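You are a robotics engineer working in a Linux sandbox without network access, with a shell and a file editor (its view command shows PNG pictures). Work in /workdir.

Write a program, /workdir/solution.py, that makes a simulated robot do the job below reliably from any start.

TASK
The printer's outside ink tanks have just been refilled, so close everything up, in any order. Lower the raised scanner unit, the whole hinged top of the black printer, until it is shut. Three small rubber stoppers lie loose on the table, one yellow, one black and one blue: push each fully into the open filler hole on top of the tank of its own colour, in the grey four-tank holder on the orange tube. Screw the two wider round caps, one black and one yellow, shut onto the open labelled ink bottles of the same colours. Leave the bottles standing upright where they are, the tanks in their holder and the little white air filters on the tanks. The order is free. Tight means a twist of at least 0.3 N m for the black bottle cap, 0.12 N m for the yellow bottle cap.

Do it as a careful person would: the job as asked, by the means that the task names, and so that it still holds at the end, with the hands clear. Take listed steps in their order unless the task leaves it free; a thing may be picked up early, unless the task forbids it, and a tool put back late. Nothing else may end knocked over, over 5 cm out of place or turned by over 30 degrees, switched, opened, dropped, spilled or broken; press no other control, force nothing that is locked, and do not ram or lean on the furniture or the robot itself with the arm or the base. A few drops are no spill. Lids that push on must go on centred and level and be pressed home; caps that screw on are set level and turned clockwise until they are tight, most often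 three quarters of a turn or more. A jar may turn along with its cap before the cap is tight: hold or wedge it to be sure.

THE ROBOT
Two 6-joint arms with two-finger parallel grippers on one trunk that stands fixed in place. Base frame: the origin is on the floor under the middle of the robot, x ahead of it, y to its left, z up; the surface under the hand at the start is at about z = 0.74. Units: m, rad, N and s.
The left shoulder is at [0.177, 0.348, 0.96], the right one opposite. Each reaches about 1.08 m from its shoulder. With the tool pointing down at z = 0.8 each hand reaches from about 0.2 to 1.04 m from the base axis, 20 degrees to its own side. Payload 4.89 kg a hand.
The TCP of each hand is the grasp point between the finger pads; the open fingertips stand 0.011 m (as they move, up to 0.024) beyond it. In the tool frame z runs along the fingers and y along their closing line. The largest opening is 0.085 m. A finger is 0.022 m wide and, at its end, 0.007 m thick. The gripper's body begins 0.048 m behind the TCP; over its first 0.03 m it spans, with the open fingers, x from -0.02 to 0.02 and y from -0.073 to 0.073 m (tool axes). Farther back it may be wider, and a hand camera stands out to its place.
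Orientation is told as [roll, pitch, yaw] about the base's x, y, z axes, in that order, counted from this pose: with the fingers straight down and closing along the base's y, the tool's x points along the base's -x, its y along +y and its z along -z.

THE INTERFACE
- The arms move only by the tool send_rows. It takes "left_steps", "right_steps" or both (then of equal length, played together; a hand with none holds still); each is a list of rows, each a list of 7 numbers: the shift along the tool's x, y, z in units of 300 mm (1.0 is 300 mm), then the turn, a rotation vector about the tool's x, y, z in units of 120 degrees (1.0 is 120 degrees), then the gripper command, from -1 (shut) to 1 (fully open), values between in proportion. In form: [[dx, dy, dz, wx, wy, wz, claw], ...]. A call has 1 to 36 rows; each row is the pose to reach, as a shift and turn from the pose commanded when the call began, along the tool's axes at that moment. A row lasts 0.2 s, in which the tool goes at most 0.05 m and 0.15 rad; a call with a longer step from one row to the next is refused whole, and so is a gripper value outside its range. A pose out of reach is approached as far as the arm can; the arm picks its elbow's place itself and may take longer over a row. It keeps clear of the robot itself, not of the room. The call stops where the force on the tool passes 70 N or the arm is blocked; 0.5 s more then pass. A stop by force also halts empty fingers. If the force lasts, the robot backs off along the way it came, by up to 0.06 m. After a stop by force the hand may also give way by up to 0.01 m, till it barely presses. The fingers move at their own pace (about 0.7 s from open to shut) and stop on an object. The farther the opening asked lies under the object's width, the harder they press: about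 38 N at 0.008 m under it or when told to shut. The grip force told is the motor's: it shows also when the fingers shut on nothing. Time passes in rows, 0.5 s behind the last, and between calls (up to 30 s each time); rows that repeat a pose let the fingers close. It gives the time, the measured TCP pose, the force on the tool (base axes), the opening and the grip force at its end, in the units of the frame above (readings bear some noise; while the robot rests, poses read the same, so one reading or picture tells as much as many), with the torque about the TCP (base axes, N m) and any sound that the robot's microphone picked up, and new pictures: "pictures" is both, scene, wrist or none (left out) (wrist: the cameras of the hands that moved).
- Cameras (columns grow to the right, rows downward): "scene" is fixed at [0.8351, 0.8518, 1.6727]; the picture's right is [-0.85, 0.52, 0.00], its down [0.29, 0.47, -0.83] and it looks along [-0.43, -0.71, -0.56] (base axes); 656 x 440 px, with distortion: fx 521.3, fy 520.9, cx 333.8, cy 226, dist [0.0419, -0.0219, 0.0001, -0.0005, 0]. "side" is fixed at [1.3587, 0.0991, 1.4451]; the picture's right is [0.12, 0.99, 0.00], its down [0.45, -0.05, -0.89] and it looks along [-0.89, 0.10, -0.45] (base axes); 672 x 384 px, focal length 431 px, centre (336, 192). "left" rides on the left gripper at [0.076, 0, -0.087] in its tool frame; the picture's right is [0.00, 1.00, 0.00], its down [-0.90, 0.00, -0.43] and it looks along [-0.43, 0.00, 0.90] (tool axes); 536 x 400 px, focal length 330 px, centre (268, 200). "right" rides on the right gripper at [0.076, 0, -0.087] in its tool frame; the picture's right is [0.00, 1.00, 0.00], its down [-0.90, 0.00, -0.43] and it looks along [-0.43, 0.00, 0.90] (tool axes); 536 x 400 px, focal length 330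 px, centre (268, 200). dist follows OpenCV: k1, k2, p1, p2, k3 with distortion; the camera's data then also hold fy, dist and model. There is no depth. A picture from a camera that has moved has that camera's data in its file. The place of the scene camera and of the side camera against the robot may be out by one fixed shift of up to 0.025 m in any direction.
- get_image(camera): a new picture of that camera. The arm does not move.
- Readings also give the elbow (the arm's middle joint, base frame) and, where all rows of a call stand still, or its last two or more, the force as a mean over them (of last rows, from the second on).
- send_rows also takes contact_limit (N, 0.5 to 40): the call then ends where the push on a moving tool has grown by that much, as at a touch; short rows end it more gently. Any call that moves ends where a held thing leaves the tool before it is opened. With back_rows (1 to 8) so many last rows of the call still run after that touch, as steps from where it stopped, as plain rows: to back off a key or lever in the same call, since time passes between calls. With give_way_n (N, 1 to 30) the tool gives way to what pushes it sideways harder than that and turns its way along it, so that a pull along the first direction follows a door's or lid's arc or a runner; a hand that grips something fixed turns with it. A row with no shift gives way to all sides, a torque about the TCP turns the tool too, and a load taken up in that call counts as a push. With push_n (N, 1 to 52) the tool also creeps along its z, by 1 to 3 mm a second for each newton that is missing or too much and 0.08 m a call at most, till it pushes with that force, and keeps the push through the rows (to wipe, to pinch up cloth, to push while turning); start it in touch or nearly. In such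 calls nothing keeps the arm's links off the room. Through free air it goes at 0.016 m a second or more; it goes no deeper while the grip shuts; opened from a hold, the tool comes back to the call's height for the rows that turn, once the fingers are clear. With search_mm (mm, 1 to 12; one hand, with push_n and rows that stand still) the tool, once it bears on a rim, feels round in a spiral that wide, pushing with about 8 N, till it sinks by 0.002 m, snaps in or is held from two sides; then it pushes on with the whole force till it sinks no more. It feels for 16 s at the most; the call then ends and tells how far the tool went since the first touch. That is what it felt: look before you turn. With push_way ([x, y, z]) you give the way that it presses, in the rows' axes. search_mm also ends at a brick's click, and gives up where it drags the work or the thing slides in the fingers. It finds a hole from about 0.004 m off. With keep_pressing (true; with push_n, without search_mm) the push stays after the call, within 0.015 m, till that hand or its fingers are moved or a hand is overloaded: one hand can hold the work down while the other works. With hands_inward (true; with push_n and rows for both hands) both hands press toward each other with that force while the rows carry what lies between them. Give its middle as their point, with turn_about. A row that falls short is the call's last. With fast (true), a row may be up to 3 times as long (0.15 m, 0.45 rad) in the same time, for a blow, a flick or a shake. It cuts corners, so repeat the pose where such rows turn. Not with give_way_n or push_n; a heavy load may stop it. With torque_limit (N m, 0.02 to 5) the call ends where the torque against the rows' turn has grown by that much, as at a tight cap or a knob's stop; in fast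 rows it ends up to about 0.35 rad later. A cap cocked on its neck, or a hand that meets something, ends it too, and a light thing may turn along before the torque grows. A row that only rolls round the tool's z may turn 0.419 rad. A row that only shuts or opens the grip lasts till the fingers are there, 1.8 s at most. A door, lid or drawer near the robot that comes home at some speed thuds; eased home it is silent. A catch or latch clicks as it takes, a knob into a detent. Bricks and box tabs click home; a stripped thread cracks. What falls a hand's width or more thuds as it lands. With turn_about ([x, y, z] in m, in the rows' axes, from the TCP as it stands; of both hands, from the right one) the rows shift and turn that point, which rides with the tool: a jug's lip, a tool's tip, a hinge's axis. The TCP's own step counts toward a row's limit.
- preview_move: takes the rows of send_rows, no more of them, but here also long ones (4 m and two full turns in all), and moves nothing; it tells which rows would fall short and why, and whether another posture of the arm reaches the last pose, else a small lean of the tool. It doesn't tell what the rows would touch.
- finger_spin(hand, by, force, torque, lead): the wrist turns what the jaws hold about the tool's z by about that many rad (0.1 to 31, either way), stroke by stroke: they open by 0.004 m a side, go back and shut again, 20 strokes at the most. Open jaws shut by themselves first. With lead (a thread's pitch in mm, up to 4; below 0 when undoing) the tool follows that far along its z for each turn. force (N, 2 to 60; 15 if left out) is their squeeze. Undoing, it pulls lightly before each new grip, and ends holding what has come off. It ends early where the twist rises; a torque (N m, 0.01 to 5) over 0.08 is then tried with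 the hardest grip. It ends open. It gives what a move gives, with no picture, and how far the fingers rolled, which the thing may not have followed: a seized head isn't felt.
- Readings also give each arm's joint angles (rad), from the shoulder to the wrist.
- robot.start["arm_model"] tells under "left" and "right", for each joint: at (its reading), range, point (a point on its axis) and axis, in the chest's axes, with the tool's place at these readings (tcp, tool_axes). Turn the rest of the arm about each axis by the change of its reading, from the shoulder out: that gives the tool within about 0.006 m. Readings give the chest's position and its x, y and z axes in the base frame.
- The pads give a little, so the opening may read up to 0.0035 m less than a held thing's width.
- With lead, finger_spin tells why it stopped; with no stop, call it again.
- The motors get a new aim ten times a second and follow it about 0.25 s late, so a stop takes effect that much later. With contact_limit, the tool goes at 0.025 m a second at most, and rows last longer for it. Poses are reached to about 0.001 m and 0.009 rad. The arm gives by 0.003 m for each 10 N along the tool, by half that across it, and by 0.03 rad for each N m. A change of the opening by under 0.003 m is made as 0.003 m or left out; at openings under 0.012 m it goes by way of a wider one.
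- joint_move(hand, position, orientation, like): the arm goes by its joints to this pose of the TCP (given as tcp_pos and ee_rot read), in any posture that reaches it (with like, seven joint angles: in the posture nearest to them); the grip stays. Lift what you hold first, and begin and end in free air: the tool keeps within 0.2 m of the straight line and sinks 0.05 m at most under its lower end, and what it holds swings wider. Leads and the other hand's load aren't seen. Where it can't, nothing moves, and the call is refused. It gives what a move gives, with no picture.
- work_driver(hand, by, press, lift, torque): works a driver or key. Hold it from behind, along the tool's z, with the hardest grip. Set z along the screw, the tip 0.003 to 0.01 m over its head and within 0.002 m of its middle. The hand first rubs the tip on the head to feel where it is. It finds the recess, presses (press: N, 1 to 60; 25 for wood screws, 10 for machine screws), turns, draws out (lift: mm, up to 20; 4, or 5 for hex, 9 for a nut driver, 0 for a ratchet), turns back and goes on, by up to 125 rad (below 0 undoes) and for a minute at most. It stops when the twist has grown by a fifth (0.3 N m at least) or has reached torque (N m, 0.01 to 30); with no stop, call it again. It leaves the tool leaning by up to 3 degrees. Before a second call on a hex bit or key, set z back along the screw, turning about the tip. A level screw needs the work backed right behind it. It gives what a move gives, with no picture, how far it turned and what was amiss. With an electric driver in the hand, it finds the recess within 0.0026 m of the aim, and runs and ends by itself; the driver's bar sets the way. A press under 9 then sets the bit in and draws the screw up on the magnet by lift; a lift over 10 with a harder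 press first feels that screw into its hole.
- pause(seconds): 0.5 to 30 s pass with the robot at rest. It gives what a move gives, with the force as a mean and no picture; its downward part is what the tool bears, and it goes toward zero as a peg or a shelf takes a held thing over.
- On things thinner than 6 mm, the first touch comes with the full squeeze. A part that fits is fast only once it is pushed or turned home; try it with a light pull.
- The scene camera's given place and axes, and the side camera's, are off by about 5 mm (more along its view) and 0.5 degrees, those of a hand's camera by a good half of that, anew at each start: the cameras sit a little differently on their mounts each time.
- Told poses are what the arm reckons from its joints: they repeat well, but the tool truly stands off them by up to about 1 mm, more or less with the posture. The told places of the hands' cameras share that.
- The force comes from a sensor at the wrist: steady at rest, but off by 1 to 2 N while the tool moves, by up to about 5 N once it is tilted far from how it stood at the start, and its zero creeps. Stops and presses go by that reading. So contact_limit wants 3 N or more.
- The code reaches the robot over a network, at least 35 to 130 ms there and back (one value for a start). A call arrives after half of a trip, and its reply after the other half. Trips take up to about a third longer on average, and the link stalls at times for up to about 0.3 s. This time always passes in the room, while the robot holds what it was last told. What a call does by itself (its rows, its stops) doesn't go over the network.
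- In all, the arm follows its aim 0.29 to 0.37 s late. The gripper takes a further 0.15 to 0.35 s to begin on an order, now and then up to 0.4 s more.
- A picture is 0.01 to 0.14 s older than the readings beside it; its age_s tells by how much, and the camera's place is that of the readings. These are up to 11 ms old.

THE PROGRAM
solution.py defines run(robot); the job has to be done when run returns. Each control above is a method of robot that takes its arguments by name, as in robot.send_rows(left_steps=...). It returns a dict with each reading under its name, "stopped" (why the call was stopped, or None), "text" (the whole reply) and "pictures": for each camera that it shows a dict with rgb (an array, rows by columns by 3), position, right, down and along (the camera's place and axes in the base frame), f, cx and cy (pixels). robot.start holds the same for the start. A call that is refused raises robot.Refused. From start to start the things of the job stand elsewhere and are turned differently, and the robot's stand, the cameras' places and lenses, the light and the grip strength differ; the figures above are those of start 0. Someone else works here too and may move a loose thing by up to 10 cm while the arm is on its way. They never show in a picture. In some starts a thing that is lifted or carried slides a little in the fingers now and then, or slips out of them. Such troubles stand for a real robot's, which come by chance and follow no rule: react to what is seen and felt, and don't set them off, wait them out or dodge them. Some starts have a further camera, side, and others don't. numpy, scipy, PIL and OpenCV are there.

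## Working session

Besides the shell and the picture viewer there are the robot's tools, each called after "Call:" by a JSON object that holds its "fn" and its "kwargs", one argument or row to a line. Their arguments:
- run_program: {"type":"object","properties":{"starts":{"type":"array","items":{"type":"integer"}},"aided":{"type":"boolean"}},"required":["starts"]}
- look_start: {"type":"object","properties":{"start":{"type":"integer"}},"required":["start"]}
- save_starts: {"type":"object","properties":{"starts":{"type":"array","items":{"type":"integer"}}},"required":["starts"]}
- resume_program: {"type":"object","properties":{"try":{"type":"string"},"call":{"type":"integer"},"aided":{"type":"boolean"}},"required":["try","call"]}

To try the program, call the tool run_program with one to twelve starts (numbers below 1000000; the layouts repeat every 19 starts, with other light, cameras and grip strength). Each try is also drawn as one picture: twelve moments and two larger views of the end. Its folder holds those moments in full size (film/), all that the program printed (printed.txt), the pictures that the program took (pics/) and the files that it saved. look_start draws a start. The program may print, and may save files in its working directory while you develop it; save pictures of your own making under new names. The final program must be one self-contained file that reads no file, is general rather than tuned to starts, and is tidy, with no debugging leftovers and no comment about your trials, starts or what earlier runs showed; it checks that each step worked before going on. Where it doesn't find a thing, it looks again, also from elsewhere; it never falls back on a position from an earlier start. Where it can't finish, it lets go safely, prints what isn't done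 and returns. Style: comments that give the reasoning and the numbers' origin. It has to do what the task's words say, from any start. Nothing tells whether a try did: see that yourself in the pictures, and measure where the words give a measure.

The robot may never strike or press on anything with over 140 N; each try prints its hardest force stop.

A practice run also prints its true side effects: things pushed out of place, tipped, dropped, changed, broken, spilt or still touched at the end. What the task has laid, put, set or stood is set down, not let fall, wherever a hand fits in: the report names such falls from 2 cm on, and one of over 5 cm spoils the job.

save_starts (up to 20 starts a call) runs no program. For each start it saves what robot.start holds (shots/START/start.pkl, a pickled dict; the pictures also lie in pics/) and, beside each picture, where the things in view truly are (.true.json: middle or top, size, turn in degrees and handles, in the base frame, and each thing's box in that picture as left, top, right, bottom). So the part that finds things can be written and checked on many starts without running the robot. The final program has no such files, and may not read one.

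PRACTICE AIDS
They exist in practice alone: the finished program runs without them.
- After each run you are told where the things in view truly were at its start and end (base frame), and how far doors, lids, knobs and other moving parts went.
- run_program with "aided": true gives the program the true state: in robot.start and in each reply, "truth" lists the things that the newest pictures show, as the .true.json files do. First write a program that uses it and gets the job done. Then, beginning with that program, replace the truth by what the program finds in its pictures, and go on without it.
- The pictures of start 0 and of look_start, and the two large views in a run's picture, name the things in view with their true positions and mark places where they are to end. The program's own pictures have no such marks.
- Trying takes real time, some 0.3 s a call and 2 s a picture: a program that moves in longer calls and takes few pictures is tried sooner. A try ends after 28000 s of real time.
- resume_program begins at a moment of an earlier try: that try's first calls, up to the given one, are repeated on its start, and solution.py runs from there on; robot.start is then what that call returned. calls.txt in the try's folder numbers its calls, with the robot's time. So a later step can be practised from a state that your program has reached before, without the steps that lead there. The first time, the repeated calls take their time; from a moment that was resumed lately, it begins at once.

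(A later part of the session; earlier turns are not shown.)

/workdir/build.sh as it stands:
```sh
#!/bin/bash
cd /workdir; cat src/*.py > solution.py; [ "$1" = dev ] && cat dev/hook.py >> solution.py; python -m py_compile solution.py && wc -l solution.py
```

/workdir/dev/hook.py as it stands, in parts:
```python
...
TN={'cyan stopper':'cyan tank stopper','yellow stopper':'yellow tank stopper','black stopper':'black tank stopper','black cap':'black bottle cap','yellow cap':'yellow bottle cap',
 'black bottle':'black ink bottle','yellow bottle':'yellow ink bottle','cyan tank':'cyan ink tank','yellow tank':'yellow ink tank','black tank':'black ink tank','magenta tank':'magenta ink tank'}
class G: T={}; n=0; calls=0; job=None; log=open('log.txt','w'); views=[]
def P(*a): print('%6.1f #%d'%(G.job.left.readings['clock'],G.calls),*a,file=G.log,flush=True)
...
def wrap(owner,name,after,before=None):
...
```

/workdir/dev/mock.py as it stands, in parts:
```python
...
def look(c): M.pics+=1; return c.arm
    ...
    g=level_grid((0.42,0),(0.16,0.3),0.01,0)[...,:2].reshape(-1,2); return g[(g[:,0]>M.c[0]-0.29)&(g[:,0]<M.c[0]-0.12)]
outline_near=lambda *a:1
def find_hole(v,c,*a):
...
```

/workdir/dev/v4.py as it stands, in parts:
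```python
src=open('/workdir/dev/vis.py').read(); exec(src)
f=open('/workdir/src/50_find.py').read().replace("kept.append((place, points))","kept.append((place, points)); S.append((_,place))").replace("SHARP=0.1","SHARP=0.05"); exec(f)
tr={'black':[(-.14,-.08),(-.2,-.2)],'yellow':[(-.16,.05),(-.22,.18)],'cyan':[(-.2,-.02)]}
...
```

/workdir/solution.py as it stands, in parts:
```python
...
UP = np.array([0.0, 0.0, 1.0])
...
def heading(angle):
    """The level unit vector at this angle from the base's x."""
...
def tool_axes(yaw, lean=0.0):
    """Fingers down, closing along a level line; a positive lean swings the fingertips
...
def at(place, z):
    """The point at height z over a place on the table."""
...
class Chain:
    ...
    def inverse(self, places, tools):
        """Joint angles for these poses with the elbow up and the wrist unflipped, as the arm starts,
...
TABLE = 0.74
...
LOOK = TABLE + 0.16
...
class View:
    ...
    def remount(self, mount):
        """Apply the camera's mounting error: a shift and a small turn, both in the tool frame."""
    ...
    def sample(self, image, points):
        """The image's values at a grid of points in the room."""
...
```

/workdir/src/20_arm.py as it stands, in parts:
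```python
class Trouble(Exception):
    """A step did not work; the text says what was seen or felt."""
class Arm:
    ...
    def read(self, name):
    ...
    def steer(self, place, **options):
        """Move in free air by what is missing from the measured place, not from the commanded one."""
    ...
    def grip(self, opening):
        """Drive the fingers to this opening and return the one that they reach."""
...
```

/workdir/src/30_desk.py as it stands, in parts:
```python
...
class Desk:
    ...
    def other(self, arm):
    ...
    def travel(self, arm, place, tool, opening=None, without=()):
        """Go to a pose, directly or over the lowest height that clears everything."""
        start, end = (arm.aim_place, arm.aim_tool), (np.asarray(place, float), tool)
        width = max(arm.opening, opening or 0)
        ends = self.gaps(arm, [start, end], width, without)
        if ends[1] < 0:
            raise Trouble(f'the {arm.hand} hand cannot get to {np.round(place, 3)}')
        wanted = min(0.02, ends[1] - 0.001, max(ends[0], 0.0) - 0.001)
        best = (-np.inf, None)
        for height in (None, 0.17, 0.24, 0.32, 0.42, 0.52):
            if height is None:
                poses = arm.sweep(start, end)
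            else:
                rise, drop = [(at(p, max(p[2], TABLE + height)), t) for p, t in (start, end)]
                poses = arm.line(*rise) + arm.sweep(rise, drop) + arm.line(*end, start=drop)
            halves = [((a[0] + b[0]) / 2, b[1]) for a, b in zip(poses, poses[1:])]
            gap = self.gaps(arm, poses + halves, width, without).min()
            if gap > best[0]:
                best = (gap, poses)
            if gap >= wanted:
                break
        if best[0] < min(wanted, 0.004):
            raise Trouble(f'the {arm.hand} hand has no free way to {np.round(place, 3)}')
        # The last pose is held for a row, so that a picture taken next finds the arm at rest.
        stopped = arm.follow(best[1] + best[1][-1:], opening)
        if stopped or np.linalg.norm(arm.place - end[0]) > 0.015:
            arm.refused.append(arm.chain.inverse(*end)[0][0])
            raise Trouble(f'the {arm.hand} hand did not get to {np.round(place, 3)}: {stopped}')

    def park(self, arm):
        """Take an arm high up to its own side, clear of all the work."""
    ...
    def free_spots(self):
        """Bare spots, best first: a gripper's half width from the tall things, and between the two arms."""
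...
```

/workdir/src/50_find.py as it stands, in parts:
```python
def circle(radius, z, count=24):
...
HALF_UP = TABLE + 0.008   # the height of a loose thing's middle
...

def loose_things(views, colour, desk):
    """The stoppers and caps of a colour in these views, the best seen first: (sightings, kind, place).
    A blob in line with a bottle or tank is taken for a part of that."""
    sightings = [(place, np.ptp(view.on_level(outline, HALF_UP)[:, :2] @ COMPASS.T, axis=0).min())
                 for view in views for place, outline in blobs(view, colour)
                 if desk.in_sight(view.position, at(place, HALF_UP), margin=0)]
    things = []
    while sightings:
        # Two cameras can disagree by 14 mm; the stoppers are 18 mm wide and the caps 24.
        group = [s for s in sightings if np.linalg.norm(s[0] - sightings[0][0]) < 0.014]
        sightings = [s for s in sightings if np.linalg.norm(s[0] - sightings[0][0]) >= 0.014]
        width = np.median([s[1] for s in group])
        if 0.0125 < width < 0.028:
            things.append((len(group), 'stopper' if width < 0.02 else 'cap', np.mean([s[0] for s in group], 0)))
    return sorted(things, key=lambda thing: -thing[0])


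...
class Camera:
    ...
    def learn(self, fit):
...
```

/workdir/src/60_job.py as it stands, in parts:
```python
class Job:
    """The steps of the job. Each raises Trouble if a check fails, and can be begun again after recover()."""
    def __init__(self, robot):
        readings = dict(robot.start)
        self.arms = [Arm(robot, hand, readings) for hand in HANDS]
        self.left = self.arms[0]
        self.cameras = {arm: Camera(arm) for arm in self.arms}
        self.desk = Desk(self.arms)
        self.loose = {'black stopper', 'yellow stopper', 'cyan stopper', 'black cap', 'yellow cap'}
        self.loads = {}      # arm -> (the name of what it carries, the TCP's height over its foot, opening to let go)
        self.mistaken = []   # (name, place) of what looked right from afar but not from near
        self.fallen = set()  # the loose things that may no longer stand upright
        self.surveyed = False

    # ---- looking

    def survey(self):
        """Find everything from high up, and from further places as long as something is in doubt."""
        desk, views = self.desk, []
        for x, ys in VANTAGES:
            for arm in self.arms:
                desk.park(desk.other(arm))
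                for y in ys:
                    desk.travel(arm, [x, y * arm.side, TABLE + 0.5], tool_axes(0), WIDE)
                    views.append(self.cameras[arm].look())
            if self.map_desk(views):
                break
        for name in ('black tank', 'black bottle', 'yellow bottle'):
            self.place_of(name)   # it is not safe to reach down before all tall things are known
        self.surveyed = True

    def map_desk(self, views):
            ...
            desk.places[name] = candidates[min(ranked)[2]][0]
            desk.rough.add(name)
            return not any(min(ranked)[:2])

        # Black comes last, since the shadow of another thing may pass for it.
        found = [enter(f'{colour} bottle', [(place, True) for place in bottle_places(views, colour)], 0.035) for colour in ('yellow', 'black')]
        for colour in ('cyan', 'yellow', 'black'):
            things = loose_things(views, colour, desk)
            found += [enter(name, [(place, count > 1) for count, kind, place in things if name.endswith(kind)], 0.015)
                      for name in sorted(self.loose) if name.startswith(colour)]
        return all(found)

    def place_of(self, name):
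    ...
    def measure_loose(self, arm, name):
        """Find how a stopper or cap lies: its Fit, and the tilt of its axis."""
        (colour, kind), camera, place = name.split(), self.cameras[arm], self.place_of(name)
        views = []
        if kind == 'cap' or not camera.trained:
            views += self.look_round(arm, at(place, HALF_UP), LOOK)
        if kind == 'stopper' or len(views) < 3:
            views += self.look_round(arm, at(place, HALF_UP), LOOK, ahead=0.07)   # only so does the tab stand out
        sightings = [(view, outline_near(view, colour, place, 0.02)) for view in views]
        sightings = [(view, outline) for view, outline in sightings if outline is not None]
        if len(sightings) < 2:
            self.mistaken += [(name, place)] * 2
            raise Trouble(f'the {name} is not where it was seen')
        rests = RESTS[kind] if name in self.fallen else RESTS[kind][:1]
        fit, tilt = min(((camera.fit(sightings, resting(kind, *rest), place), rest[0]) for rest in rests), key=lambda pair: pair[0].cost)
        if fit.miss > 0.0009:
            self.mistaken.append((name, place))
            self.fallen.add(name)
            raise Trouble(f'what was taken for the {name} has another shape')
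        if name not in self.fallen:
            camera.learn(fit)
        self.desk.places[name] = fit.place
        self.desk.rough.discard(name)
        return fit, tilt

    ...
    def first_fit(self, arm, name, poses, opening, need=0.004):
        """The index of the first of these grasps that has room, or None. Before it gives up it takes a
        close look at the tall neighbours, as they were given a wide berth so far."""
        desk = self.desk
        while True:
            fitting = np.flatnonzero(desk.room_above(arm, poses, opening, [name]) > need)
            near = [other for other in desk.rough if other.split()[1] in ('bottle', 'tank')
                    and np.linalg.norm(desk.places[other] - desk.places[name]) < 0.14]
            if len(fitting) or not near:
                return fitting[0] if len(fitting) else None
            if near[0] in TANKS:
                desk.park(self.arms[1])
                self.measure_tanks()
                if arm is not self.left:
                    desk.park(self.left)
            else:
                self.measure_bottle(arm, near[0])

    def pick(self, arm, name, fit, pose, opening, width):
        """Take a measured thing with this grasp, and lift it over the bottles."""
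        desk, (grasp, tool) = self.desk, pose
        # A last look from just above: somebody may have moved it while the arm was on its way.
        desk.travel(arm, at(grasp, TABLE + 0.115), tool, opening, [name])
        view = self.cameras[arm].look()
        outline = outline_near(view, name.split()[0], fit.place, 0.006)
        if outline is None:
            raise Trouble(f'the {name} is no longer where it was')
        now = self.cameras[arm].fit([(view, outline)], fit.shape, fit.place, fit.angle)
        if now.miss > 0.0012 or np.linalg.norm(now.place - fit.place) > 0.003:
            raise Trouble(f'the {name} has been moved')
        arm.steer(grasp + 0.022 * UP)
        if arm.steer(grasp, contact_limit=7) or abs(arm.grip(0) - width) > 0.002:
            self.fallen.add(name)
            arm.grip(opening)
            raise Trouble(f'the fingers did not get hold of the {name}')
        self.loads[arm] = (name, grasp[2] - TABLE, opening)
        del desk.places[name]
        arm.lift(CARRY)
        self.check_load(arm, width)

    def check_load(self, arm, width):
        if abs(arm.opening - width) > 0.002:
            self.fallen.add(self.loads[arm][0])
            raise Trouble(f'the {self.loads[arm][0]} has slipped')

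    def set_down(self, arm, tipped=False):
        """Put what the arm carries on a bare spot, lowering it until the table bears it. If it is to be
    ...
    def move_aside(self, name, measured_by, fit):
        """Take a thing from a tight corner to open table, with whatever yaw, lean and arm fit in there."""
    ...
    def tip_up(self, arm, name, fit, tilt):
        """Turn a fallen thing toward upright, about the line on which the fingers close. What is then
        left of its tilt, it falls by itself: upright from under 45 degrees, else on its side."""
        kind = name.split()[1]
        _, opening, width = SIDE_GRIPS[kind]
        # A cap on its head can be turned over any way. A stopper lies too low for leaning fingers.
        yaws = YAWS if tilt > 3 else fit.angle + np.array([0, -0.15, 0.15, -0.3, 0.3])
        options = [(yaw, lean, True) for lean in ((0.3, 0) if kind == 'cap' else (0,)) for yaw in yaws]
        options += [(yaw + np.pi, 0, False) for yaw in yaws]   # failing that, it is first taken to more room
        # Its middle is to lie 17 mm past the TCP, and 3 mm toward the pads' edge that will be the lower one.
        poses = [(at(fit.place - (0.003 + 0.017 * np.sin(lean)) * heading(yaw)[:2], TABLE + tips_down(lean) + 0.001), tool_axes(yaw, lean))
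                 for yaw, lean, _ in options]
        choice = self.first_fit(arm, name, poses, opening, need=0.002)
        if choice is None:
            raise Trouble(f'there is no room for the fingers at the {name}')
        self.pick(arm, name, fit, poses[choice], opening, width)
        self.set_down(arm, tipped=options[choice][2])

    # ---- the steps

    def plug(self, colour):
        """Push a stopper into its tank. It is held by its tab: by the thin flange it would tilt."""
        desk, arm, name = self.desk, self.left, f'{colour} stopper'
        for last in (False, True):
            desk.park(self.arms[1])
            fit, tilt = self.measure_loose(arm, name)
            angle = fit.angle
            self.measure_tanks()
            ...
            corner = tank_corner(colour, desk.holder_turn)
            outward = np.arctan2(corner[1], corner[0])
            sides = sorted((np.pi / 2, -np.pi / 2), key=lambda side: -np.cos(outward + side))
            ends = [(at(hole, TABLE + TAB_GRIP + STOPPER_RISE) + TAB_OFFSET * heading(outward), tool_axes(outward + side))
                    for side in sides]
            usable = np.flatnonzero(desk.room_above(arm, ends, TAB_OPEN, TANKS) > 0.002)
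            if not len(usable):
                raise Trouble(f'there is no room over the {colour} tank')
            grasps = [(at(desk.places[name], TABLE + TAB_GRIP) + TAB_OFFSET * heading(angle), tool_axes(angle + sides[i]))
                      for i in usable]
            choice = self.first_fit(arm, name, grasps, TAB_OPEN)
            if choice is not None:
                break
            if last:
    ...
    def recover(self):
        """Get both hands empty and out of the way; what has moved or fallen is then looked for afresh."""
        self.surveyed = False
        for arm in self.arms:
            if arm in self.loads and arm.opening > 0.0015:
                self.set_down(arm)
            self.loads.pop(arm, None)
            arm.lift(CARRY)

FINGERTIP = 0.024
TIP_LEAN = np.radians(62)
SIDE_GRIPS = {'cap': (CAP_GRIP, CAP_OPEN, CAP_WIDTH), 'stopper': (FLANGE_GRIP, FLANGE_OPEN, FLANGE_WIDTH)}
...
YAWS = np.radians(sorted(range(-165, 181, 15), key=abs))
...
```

```bash
cd /workdir && python - <<'E'
def sub(path,old,new,count=1):
    s=open(path).read(); assert s.count(old)>=1,(path,old); open(path,'w').write(s.replace(old,new,count))
A='src/20_arm.py'; J='src/60_job.py'; F='src/50_find.py'; D='src/30_desk.py'
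sub(F,'''def loose_things(''','''def end_brightness(views, middle, axis):
    """How bright a cap's end is against its outer wall, in the view that shows it brightest.
    An open end has a dark part in every view, whereas the flat top is evenly lit in at least one."""
    across = np.linalg.svd(axis[None])[2][1:]
    face = middle + 0.008 * axis + np.concatenate([circle(radius, 0)[:, :2] for radius in (0.002, 0.005, 0.007, 0.0085)]) @ across
    wall = middle + np.concatenate([circle(0.0112, height) for height in (-0.005, 0, 0.005)]) @ np.r_[across, [axis]]
    ends, walls = [0.0], []
    for view in views:
        light = cv2.GaussianBlur(view.rgb.max(2), (0, 0), 0.8)
        walls.append(np.percentile(view.sample(light, wall[None]), 75))
        if (view.position - middle) @ axis > 0.15 * np.linalg.norm(view.position - middle):
            ends.append(np.percentile(view.sample(light, face[None]), 15))
    return max(ends) / max(walls)


def loose_things(''')
sub(J,'''        if name not in self.fallen:
            camera.learn(fit)
''','''        if not tilt:
            camera.learn(fit)
        if kind == 'cap' and name in self.fallen:
            # Its outline is the same either way round.
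            for view in views:
                view.remount(fit.mount)
            if not tilt:
                tilt = np.pi * (end_brightness(views, at(fit.place, HALF_UP), UP) < OPEN_END[colour])
            else:
                ahead, behind = (end_brightness(views, at(fit.place, TABLE + 0.012), way * heading(fit.angle)) for way in (1, -1))
                fit = fit._replace(angle=fit.angle + np.pi * (ahead > behind))
''')
sub(J,"        if kind == 'stopper' or len(views) < 3:","        if kind == 'stopper' or len(views) < 3 or name in self.fallen:")
sub(J,"FINGERTIP = 0.024","OPEN_END = {'black': 0.33, 'yellow': 0.6}\nFINGERTIP = 0.024")
sub(J,'''[(place, count > 1) for count, kind, place in things if name.endswith(kind)], 0.015)''','''[(place, count > 1 and name.endswith(kind)) for count, kind, place in things
                                   if name.endswith(kind) or name in self.fallen], 0.015)''')
s=open(J).read()
a=s.index("        outline = outline_near(view, name.split()[0], fit.place, 0.006)"); b=s.index("        arm.steer(grasp + 0.022 * UP)")
s=s[:a]+'''        outline = outline_near(view, name.split()[0], fit.place, 0.006)
        now = None if outline is None else self.cameras[arm].fit([(view, outline)], fit.shape, fit.place, fit.angle)
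        if now is None or now.miss > 0.0012 or np.linalg.norm(now.place - fit.place) > 0.003:
            # If it is measured at this place a second time, it is the hand's own shadow that spoils this look.
            if np.linalg.norm(self.doubted.get(name, np.inf) - fit.place) > 0.003:
                self.doubted[name] = fit.place
                raise Trouble(f'the {name} is no longer where it was')
'''+s[b:]
s=s.replace("        self.surveyed = False\n\n    # ---- looking","        self.doubted = {}    # name -> the place at which the last look before the grasp missed it\n        self.surveyed = False\n\n    # ---- looking")
s=s.replace('''        options += [(yaw + np.pi, 0, False) for yaw in yaws]   # failing that, it is first taken to more room
''','''        # Failing that, it is first taken to where there is more room.
        options += [(yaw + half, lean, False) for lean in (0, -0.2, 0.2) for half in (np.pi, 0) for yaw in yaws]
''')
s=s.replace('''    # ---- the steps
''','''    def find_upright(self, arm, name):
        """Measure a loose thing for this arm, after standing it up or fetching it into reach if need be."""
        desk = self.desk
        for _ in range(6):
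            eyes = [at(self.place_of(name) - 0.07 * heading(yaw)[:2], LOOK) for yaw in YAWS]
            in_reach = (arm.chain.inverse(eyes, [tool_axes(yaw) for yaw in YAWS])[1] > 0.03).mean() > 0.6
            helper = arm if in_reach else desk.other(arm)
            desk.park(desk.other(helper))
            fit, tilt = self.measure_loose(helper, name)
            if tilt:
                self.tip_up(helper, name, fit, tilt)
            elif not in_reach:
                self.move_aside(name, helper, fit)
            else:
                return fit
        raise Trouble(f'the {name} does not stand up')

    # ---- the steps
''')
s=s.replace('''            desk.park(self.arms[1])
            fit, tilt = self.measure_loose(arm, name)
            angle = fit.angle
''','''            fit = self.find_upright(arm, name)
''').replace("TAB_OFFSET * heading(angle), tool_axes(angle + sides[i]))","TAB_OFFSET * heading(fit.angle), tool_axes(fit.angle + sides[i]))")
s=s.replace('''            desk.park(desk.other(arm))
            fit, tilt = self.measure_loose(arm, name)
''','''            fit = self.find_upright(arm, name)
''')
s=s.replace('''            self.fallen.add(self.loads[arm][0])
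            raise Trouble(f'the {self''','''            raise Trouble(f'the {self''')
s=s.replace('''            if arm in self.loads and arm.opening > 0.0015:
                self.set_down(arm)
''','''            if arm in self.loads:
                self.fallen.add(self.loads[arm][0])
                if arm.opening > 0.0015:
                    self.set_down(arm)
''')
open(J,'w').write(s)
sub(D,'''            arm.refused.append(arm.chain.inverse(*end)[0][0])
''','''            if 'held thing' not in (stopped or ''):
                arm.refused.append(arm.chain.inverse(*end)[0][0])
''')
open('dev/hook.py','a').write('''wrap(globals(),'end_brightness',lambda r,v,m,a:P('  end %.2f'%r,a.round(1)))\n''')
E
cat > dev/x32.py <<'E'
def _run(robot):
    """drop parts on purpose, then see whether they are recovered"""
    job=Job(robot); job.survey(); desk=job.desk
    for arm,name,n in ((job.left,'yellow cap',2),(job.left,'black stopper',3),(job.arms[1],'black cap',2),(job.left,'yellow stopper',2)):
        for i in range(n+1):
            try:
                fit=job.find_upright(arm,name); P('STATE',name,i,G.T[TN[name]])
                if i==n: break
                h,o,w=SIDE_GRIPS[name.split()[1]]
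                poses=[(at(fit.place,TABLE+h),tool_axes(y)) for y in YAWS]
                job.pick(arm,name,fit,poses[job.first_fit(arm,name,poses,o)],o,w)
                s=desk.free_spots()[0]; lean=[-1.5,-0.5,-1.2][i]
                desk.travel(arm,at(s,TABLE+0.13),tool_axes(-1.57*arm.side,lean))
                P('DROP'); arm.grip(0.05); job.loads.pop(arm); job.fallen.add(name)
                job.recover(); job.survey()
            except Trouble as e:
                print(e); job.recover(); job.survey()
E
cat src/*.py dev/hook.py dev/x32.py > solution.py; python -m py_compile solution.py && sed -i 's/^outline_near=lambda \*a:1/outline_near=lambda *a:1; end_brightness=lambda *a:1/' dev/mock.py && bash mock.sh
```

```text
0: t 388 pics 49 cpu 3 ok []
2: t 426 pics 59 cpu 3 ok ['aside yellow stopper']
4: t 423 pics 56 cpu 3 ok ['aside black cap']
6: t 440 pics 59 cpu 3 ok ['aside cyan stopper']
8: t 493 pics 73 cpu 4 ok ['aside black stopper', 'aside yellow stopper', 'aside yellow cap']
10: t 388 pics 49 cpu 3 ok []
12: t 388 pics 49 cpu 3 ok []
14: t 394 pics 49 cpu 3 ok []
16: t 417 pics 59 cpu 3 ok ['aside yellow stopper']
18: t 424 pics 56 cpu 3 ok ['aside black cap']
1: t 428 pics 56 cpu 4 ok ['aside black cap']
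3: t 385 pics 49 cpu 3 ok []
5: t 387 pics 49 cpu 3 ok []
7: t 386 pics 49 cpu 3 ok []
9: t 391 pics 49 cpu 3 ok []
11: t 387 pics 49 cpu 3 ok []
13: t 420 pics 59 cpu 3 ok ['aside yellow stopper']
15: t 393 pics 49 cpu 3 ok []
17: t 417 pics 56 cpu 3 ok ['aside yellow cap']
```

```bash
cd /workdir && ls && wc -l src/*.py && cat dev/x32.py && cat lg.sh build.sh
```

```text
__pycache__
build.sh
dev
lg.sh
mock.sh
mont.py
pics
runs
shots
solution.py
src
src_023
src_old
start0
survey.py
v
  145 src/10_body.py
   28 src/15_sizes.py
  127 src/20_arm.py
  138 src/30_desk.py
   71 src/40_view.py
  303 src/50_find.py
  548 src/60_job.py
 1360 total
def _run(robot):
    """drop parts on purpose, then see whether they are recovered"""
    job=Job(robot); job.survey(); desk=job.desk
    for arm,name,n in ((job.left,'yellow cap',2),(job.left,'black stopper',3),(job.arms[1],'black cap',2),(job.left,'yellow stopper',2)):
        for i in range(n+1):
            try:
                fit=job.find_upright(arm,name); P('STATE',name,i,G.T[TN[name]])
                if i==n: break
                h,o,w=SIDE_GRIPS[name.split()[1]]
                poses=[(at(fit.place,TABLE+h),tool_axes(y)) for y in YAWS]
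                job.pick(arm,name,fit,poses[job.first_fit(arm,name,poses,o)],o,w)
                s=desk.free_spots()[0]; lean=[-1.5,-0.5,-1.2][i]
                desk.travel(arm,at(s,TABLE+0.13),tool_axes(-1.57*arm.side,lean))
                P('DROP'); arm.grip(0.05); job.loads.pop(arm); job.fallen.add(name)
                job.recover(); job.survey()
            except Trouble as e:
                print(e); job.recover(); job.survey()
#!/bin/bash
# condensed log
for r in "$@"; do echo "== $r"; grep -v "survey\|(true) ink tube\|(true) scanner\|grip . 0.0" runs/$r*/log.txt | sed 's/stopped in row \([0-9]*\) (.* hand): the \(force\|torque\)[a-z ]\{0,14\}/STOP\1/; s/contact_limit/cl/; s/torque_limit/tl/; s/  */ /g' | cut -c1-170; done
#!/bin/bash
cd /workdir; cat src/*.py > solution.py; [ "$1" = dev ] && cat dev/hook.py >> solution.py; python -m py_compile solution.py && wc -l solution.py
```

```bash
cd /workdir && cat src/10_body.py src/15_sizes.py src/20_arm.py
```

```text
import collections
import itertools

import cv2
import numpy as np
from scipy import ndimage
from scipy.optimize import least_squares, minimize
from scipy.spatial.transform import Rotation

HANDS = ('left', 'right')
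UP = np.array([0.0, 0.0, 1.0])
DOWN = np.diag([-1.0, 1.0, -1.0])   # the tool's axes (columns) at roll = pitch = yaw = 0


def turn(vector):
    """Rotation matrix (or matrices) of a rotation vector."""
    return Rotation.from_rotvec(vector).as_matrix()


def turn_of(matrix):
    """Rotation vector of a rotation matrix (or of several)."""
    return Rotation.from_matrix(matrix).as_rotvec()


def heading(angle):
    """The level unit vector at this angle from the base's x."""
    return np.array([np.cos(angle), np.sin(angle), 0.0])


def tool_axes(yaw, lean=0.0):
    """Fingers down, closing along a level line; a positive lean swings the fingertips
    about that line toward heading(yaw), which takes the camera under the gripper."""
    return turn(yaw * UP) @ turn([0.0, -lean, 0.0]) @ DOWN


def at(place, z):
    """The point at height z over a place on the table."""
    return np.array([place[0], place[1], z])


def gripper_balls(opening):
    """The gripper as balls (x, y, z, radius) in the tool frame."""
    half = opening / 2
    tip = 0.024 - 0.013 * np.clip((opening - 0.034) / 0.051, 0, 1) ** 1.3
    balls = []
    for side in (-1, 1):
        for x in (-0.007, 0.007):
            balls += [(x, side * (half + 0.004), tip - back, 0.004) for back in (0.004, 0.011)]
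            balls += [(x * 0.7, side * (half + 0.0065), tip - back, 0.0065) for back in (0.02, 0.03, 0.04)]
        for x in (-0.009, 0.009):
            for k in np.linspace(0, 1, 5):
                balls.append((x, side * ((half + 0.016) * (1 - k) + 0.057 * k), (tip - 0.052) * (1 - k) - 0.075 * k, 0.012))
        balls += [(0.0, side * 0.02, -0.07, 0.022), (-0.041, side * 0.009, -0.099, 0.017)]
        balls += [(x, side * 0.007, -0.099, 0.02) for x in (0.072, 0.088)]
    balls += [(0.0, 0.0, -0.07, 0.022), (0.05, 0.0, -0.11, 0.02)]
    balls += [(0.0, 0.0, z, 0.039) for z in (-0.11, -0.13, -0.15)]
    return np.array(balls)


class Chain:
    """One arm's kinematics, from robot.start["arm_model"]; every method takes many postures at once."""
    USED = [0, 1, 3, 4, 5, 6]   # the third of the seven readings is no joint on this arm

    def __init__(self, start, hand):
        model = start['arm_model'][hand]
        chest, axes = np.array(start['chest position']), np.array(start['chest axes'])
        self.zero = np.array(model['at'])[self.USED]
        self.limits = np.array(model['range'])[self.USED]
        self.points = chest + np.array(model['point'])[self.USED] @ axes
        self.axes = np.array(model['axis'])[self.USED] @ axes
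        self.axes /= np.linalg.norm(self.axes, axis=1, keepdims=True)
        self.tcp = chest + np.array(model['tcp']) @ axes
        self.tool = Rotation.from_matrix((np.array(model['tool_axes']) @ axes).T).as_matrix()
        self.roll_sign = np.sign(self.axes[5] @ self.tool[:, 2])   # the arms are mirror images

    def forward(self, q):
        """TCP, tool axes, joint points and joint axes."""
        q = np.atleast_2d(q)
        rot, shift = np.tile(np.eye(3), (len(q), 1, 1)), np.zeros((len(q), 3))
        points, axes = [], []
        for i in range(6):
            points.append(rot @ self.points[i] + shift)
            axes.append(rot @ self.axes[i])
            rot = rot @ turn(np.outer(q[:, i] - self.zero[i], self.axes[i]))
            shift = points[-1] - rot @ self.points[i]
        return rot @ self.tcp + shift, rot @ self.tool, np.stack(points, 1), np.stack(axes, 1)

    def inverse(self, places, tools):
        """Joint angles for these poses with the elbow up and the wrist unflipped, as the arm starts,
        and for each the room that is left to the nearest limit (rad, below 0: out of reach)."""
        places, tools = np.reshape(places, (-1, 3)), np.reshape(tools, (-1, 3, 3))
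        n = max(len(places), len(tools))
        places, tools = np.broadcast_to(places, (n, 3)), np.broadcast_to(tools, (n, 3, 3))
        # Newton's method, begun with the arm half stretched toward the place and the tool's roll about right.
        q = np.tile([0.0, 0.1, 1.7, 1.8, np.pi / 2, 0.0], (n, 1))
        way = places - self.points[0]
        q[:, 0] = np.arctan2(way[:, 1], way[:, 0]) * self.axes[0, 2]
        _, rot, _, axes = self.forward(q)
        q[:, 5] = np.sum(turn_of(tools @ rot.transpose(0, 2, 1)) * axes[:, 5], 1)
        for _ in range(40):
            tcp, rot, points, axes = self.forward(q)
            miss = np.c_[places - tcp, 0.3 * turn_of(tools @ rot.transpose(0, 2, 1))]
            if np.abs(miss).max() < 1e-4:
                break
            jac = np.concatenate([np.cross(axes, tcp[:, None] - points), 0.3 * axes], 2)
            step = np.linalg.solve(jac @ jac.transpose(0, 2, 1) + 1e-4 * np.eye(6), jac @ miss[..., None])[..., 0]
            q += step * np.minimum(1, 0.4 / (np.abs(step).max(1, keepdims=True) + 1e-9))
        q[:, 5] = (q[:, 5] + np.pi) % (2 * np.pi) - np.pi
        room = np.minimum(q - self.limits[:, 0], self.limits[:, 1] - q).min(1)
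        # A straight elbow or wrist is a limit too, as the arm cannot follow rows there, and so is a
        # wrist folded so far that the camera nears the forearm.
        room = np.min([room, q[:, 2] - 0.25, q[:, 4] - 0.25, 2.58 - q[:, 4]], 0)
        return q, np.where(np.abs(miss).max(1) < 1e-3, room, -1.0)

    def balls(self, q, opening):
        """The arm and its gripper as balls: middles (postures, balls, 3) and radii. The first 8 are the
        upper arm; from the 22nd on they are wrist and gripper."""
        tcp, rot, p, _ = self.forward(q)
        side = p[:, 1] - p[:, 0]
        elbow = p[:, 2] + 0.95 * side
        tubes = [(p[:, 1], elbow, 0.06, 8), (elbow, p[:, 2], 0.06, 3), (p[:, 2], p[:, 3], 0.045, 10),
                 (p[:, 3] - 0.15 * side, p[:, 4], 0.045, 4), (1.2 * p[:, 4] - 0.2 * p[:, 5], p[:, 5], 0.045, 4),
                 (p[:, 5] - 0.02 * rot[:, :, 2], tcp - 0.17 * rot[:, :, 2], 0.045, 4)]
        middles = [a + (b - a) * k for a, b, _, n in tubes for k in np.linspace(0, 1, n)]
        radii = [r for _, _, r, n in tubes for _ in range(n)]
        hand = gripper_balls(opening)
        hand_middles = tcp[:, None] + hand[:, :3] @ rot.transpose(0, 2, 1)
        return np.concatenate([np.stack(middles, 1), hand_middles], 1), np.r_[radii, hand[:, 3]]


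def gap_to_posts(middles, radii, posts):
    """Least gap of each posture's balls to upright cylinders (x, y, radius, top)."""
    gap = np.full(len(middles), np.inf)
    for x, y, radius, top in posts:
        out = np.hypot(middles[..., 0] - x, middles[..., 1] - y) - radius
        over = middles[..., 2] - top
        away = np.hypot(np.maximum(out, 0), np.maximum(over, 0)) + np.minimum(np.maximum(out, over), 0)
        gap = np.minimum(gap, (away - radii).min(1))
    return gap


def gap_between(middles, radii, others, other_radii):
    """Least gap of each posture's balls to one set of other balls."""
    square = (middles ** 2).sum(2)[..., None] + (others ** 2).sum(1) - 2 * middles @ others.T
    return (np.sqrt(np.maximum(square, 0)) - radii[:, None] - other_radii).min((1, 2))


TABLE = 0.74
TAB_OFFSET = 0.0045
TAB_GRIP = 0.0357
TAB_WIDTH = 0.0037
TAB_OPEN = 0.016
STOPPER_RISE = 0.0765
FLANGE_GRIP = 0.0275
FLANGE_WIDTH = 0.0175
FLANGE_OPEN = 0.03
CAP_GRIP = 0.0265
CAP_WIDTH = 0.0235
CAP_RISE = 0.110
CAP_OPEN = 0.036
BOTTLE_GRIP = 0.062
BOTTLE_OPEN = 0.07
BOTTLE_WIDTH = 0.0405
STROKE = 1.7
TANK_INK = 0.045
TANK_SPACING = 0.0445
BOTTLE_INK = 0.07
NAME_WIDTH = 0.045
WIDE = 0.085
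LOOK = TABLE + 0.16
CARRY = TABLE + 0.18
TANK_CORNERS = {'black': (-1, -1), 'yellow': (-1, 1), 'cyan': (1, -1), 'magenta': (1, 1)}
TWIST = {'black': 0.45, 'yellow': 0.2}


class Trouble(Exception):
    """A step did not work; the text says what was seen or felt."""


class Arm:
    """One arm: its readings, its commanded pose, and moves given in the base frame."""
    ROW_SHIFT, ROW_TURN, ROW_ROLL = 0.045, 0.135, 0.375   # a tenth under what a row may do

    def __init__(self, robot, hand, readings):
        self.robot, self.hand, self.readings = robot, hand, readings
        self.side = 1 if hand == 'left' else -1
        self.home = np.array([0.42, 0.48 * self.side, TABLE + 0.6])
        self.chain = Chain(robot.start, hand)
        self.aim_place, self.aim_tool = self.place, self.tool
        self.aim_opening = self.opening
        self.refused = []   # postures that it was sent to and did not reach; further plans avoid them

    def read(self, name):
        return np.array(self.readings[f'{self.hand}_{name}'], float)

    place = property(lambda self: self.read('tcp_pos'))
    tool = property(lambda self: Rotation.from_euler('xyz', self.read('ee_rot')).as_matrix() @ DOWN)
    force = property(lambda self: self.read('wrist_force'))
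    torque = property(lambda self: self.read('wrist_torque'))
    opening = property(lambda self: float(self.read('opening')))
    joints = property(lambda self: self.read('joint angles')[Chain.USED])

    def balls(self):
        middles, radii = self.chain.balls(self.joints, self.opening)
        return middles[0], radii

    def balls_at(self, poses, opening):
        """The room that the arm takes up in all of these poses together."""
        q = self.chain.inverse([pose[0] for pose in poses], [pose[1] for pose in poses])[0]
        middles, radii = self.chain.balls(q, opening)
        return middles.reshape(-1, 3), np.tile(radii, len(poses))

    def follow(self, poses, opening=None, **options):
        """Play these poses as rows. Returns why the arm stopped early, or None."""
        if opening is not None:
            self.aim_opening = opening
        claw = min(1.0, self.aim_opening / WIDE * 2 - 1)
        while poses:
            # A call has 36 rows at most, and stays under a half turn, where a rotation vector flips.
            part = list(itertools.takewhile(lambda pose: np.linalg.norm(turn_of(self.aim_tool.T @ pose[1])) < 2.7, poses[:36]))
            poses = poses[len(part):]
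            rows = [[*map(float, self.aim_tool.T @ (place - self.aim_place) / 0.3),
                     *map(float, turn_of(self.aim_tool.T @ tool) / np.radians(120)), float(claw)]
                    for place, tool in part]
            reply = self.robot.send_rows(**{f'{self.hand}_steps': rows}, **options)
            self.readings.update(reply)
            self.aim_place, self.aim_tool = part[-1]
            # After a stop or a push the robot counts on from where the tool is, not from the last row.
            if reply['stopped'] or 'push_n' in options or np.linalg.norm(self.place - self.aim_place) > 0.012:
                self.aim_place, self.aim_tool = self.place, self.tool
            if reply['stopped']:
                return reply['stopped']
        return None

    def line(self, place, tool, shift=ROW_SHIFT, start=None):
        """Poses, a row apart, on the straight way from the commanded pose (or from start)."""
        place0, tool0 = start or (self.aim_place, self.aim_tool)
        swing = turn_of(tool @ tool0.T)
        count = int(max(np.linalg.norm(place - place0) / shift, np.linalg.norm(swing) / self.ROW_TURN)) + 1
        return [(place0 + (place - place0) * k, turn(swing * k) @ tool0) for k in np.arange(1, count + 1) / count]

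    def move(self, place=None, tool=None, shift=ROW_SHIFT, rest=0, **options):
        """Go straight, then stand for `rest` rows, over which the force is read as a mean."""
        poses = self.line(self.aim_place if place is None else np.asarray(place, float),
                          self.aim_tool if tool is None else tool, shift)
        return self.follow(poses + poses[-1:] * rest, **options)

    def steer(self, place, **options):
        """Move in free air by what is missing from the measured place, not from the commanded one."""
        self.aim_place = self.place
        return self.move(place, **options)

    def lift(self, z):
        """Go straight up to this height, unless the tool is higher already."""
        if self.place[2] < z - 0.005:
            self.move(at(self.aim_place, z))

    def lower(self, z, force):
        """Go straight down to this height; True if something stops the tool with that force first."""
        return bool(self.move(at(self.aim_place, z), contact_limit=force))

    def push(self, force, rows):
        """Creep along the fingers until they push with this force, for so many rows. Returns the height then.
        Unlike a stop at a touch, this never springs back, which would lift what a part has just snapped into."""
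        self.follow([(self.aim_place, self.aim_tool)] * rows, push_n=force)
        return self.place[2]

    def probe(self, over, force, rows):
        """Rise from whatever the tool bears on, come sideways to a point in free air, and push from there."""
        if self.place[2] < over[2] - 0.002:
            # The arm has given by 3 mm for each 10 N, and rises that much less than it is told.
            self.move(at(self.aim_place, over[2] + 0.0003 * force))
        self.steer(over)
        return self.push(force, rows)

    def grip(self, opening):
        """Drive the fingers to this opening and return the one that they reach."""
        self.move(opening=opening)
        return self.opening

    def sweep(self, start, end):
        """Poses on a straight line whose turning is taken from the joints' own way between the two
        postures, so that the wrist turns the way round that its limits allow."""
        q = self.chain.inverse([start[0], end[0]], [start[1], end[1]])[0]
        fine = np.linspace(0, 1, 41)
        tools = self.chain.forward(q[0] + np.outer(fine, q[1] - q[0]))[1]
        rate = np.linalg.norm(turn_of(tools[1:] @ tools[:-1].transpose(0, 2, 1)), axis=1).max() * 40
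        if np.allclose(start[0], end[0], atol=1e-6) and np.allclose(start[1][:, 2], end[1][:, 2], atol=1e-6):
            short = turn_of(start[1].T @ end[1])[2]
            roll = short + 2 * np.pi * round(((q[1, 5] - q[0, 5]) * self.chain.roll_sign - short) / (2 * np.pi))
            count = int(abs(roll) / self.ROW_ROLL) + 1
            return [(end[0], start[1] @ turn(roll * k / count * UP)) for k in range(1, count + 1)]
        count = int(max(np.linalg.norm(end[0] - start[0]) / self.ROW_SHIFT, rate / self.ROW_TURN)) + 1
        steps = np.arange(1, count + 1) / count
        tools = self.chain.forward(q[0] + np.outer(steps, q[1] - q[0]))[1]
        poses = [(start[0] + (end[0] - start[0]) * k, tool) for k, tool in zip(steps, tools)]
        return poses[:-1] + [end]

    def heard(self, sound):
        return any(sound in line for line in self.readings['text'].splitlines() if 'heard' in line)
```

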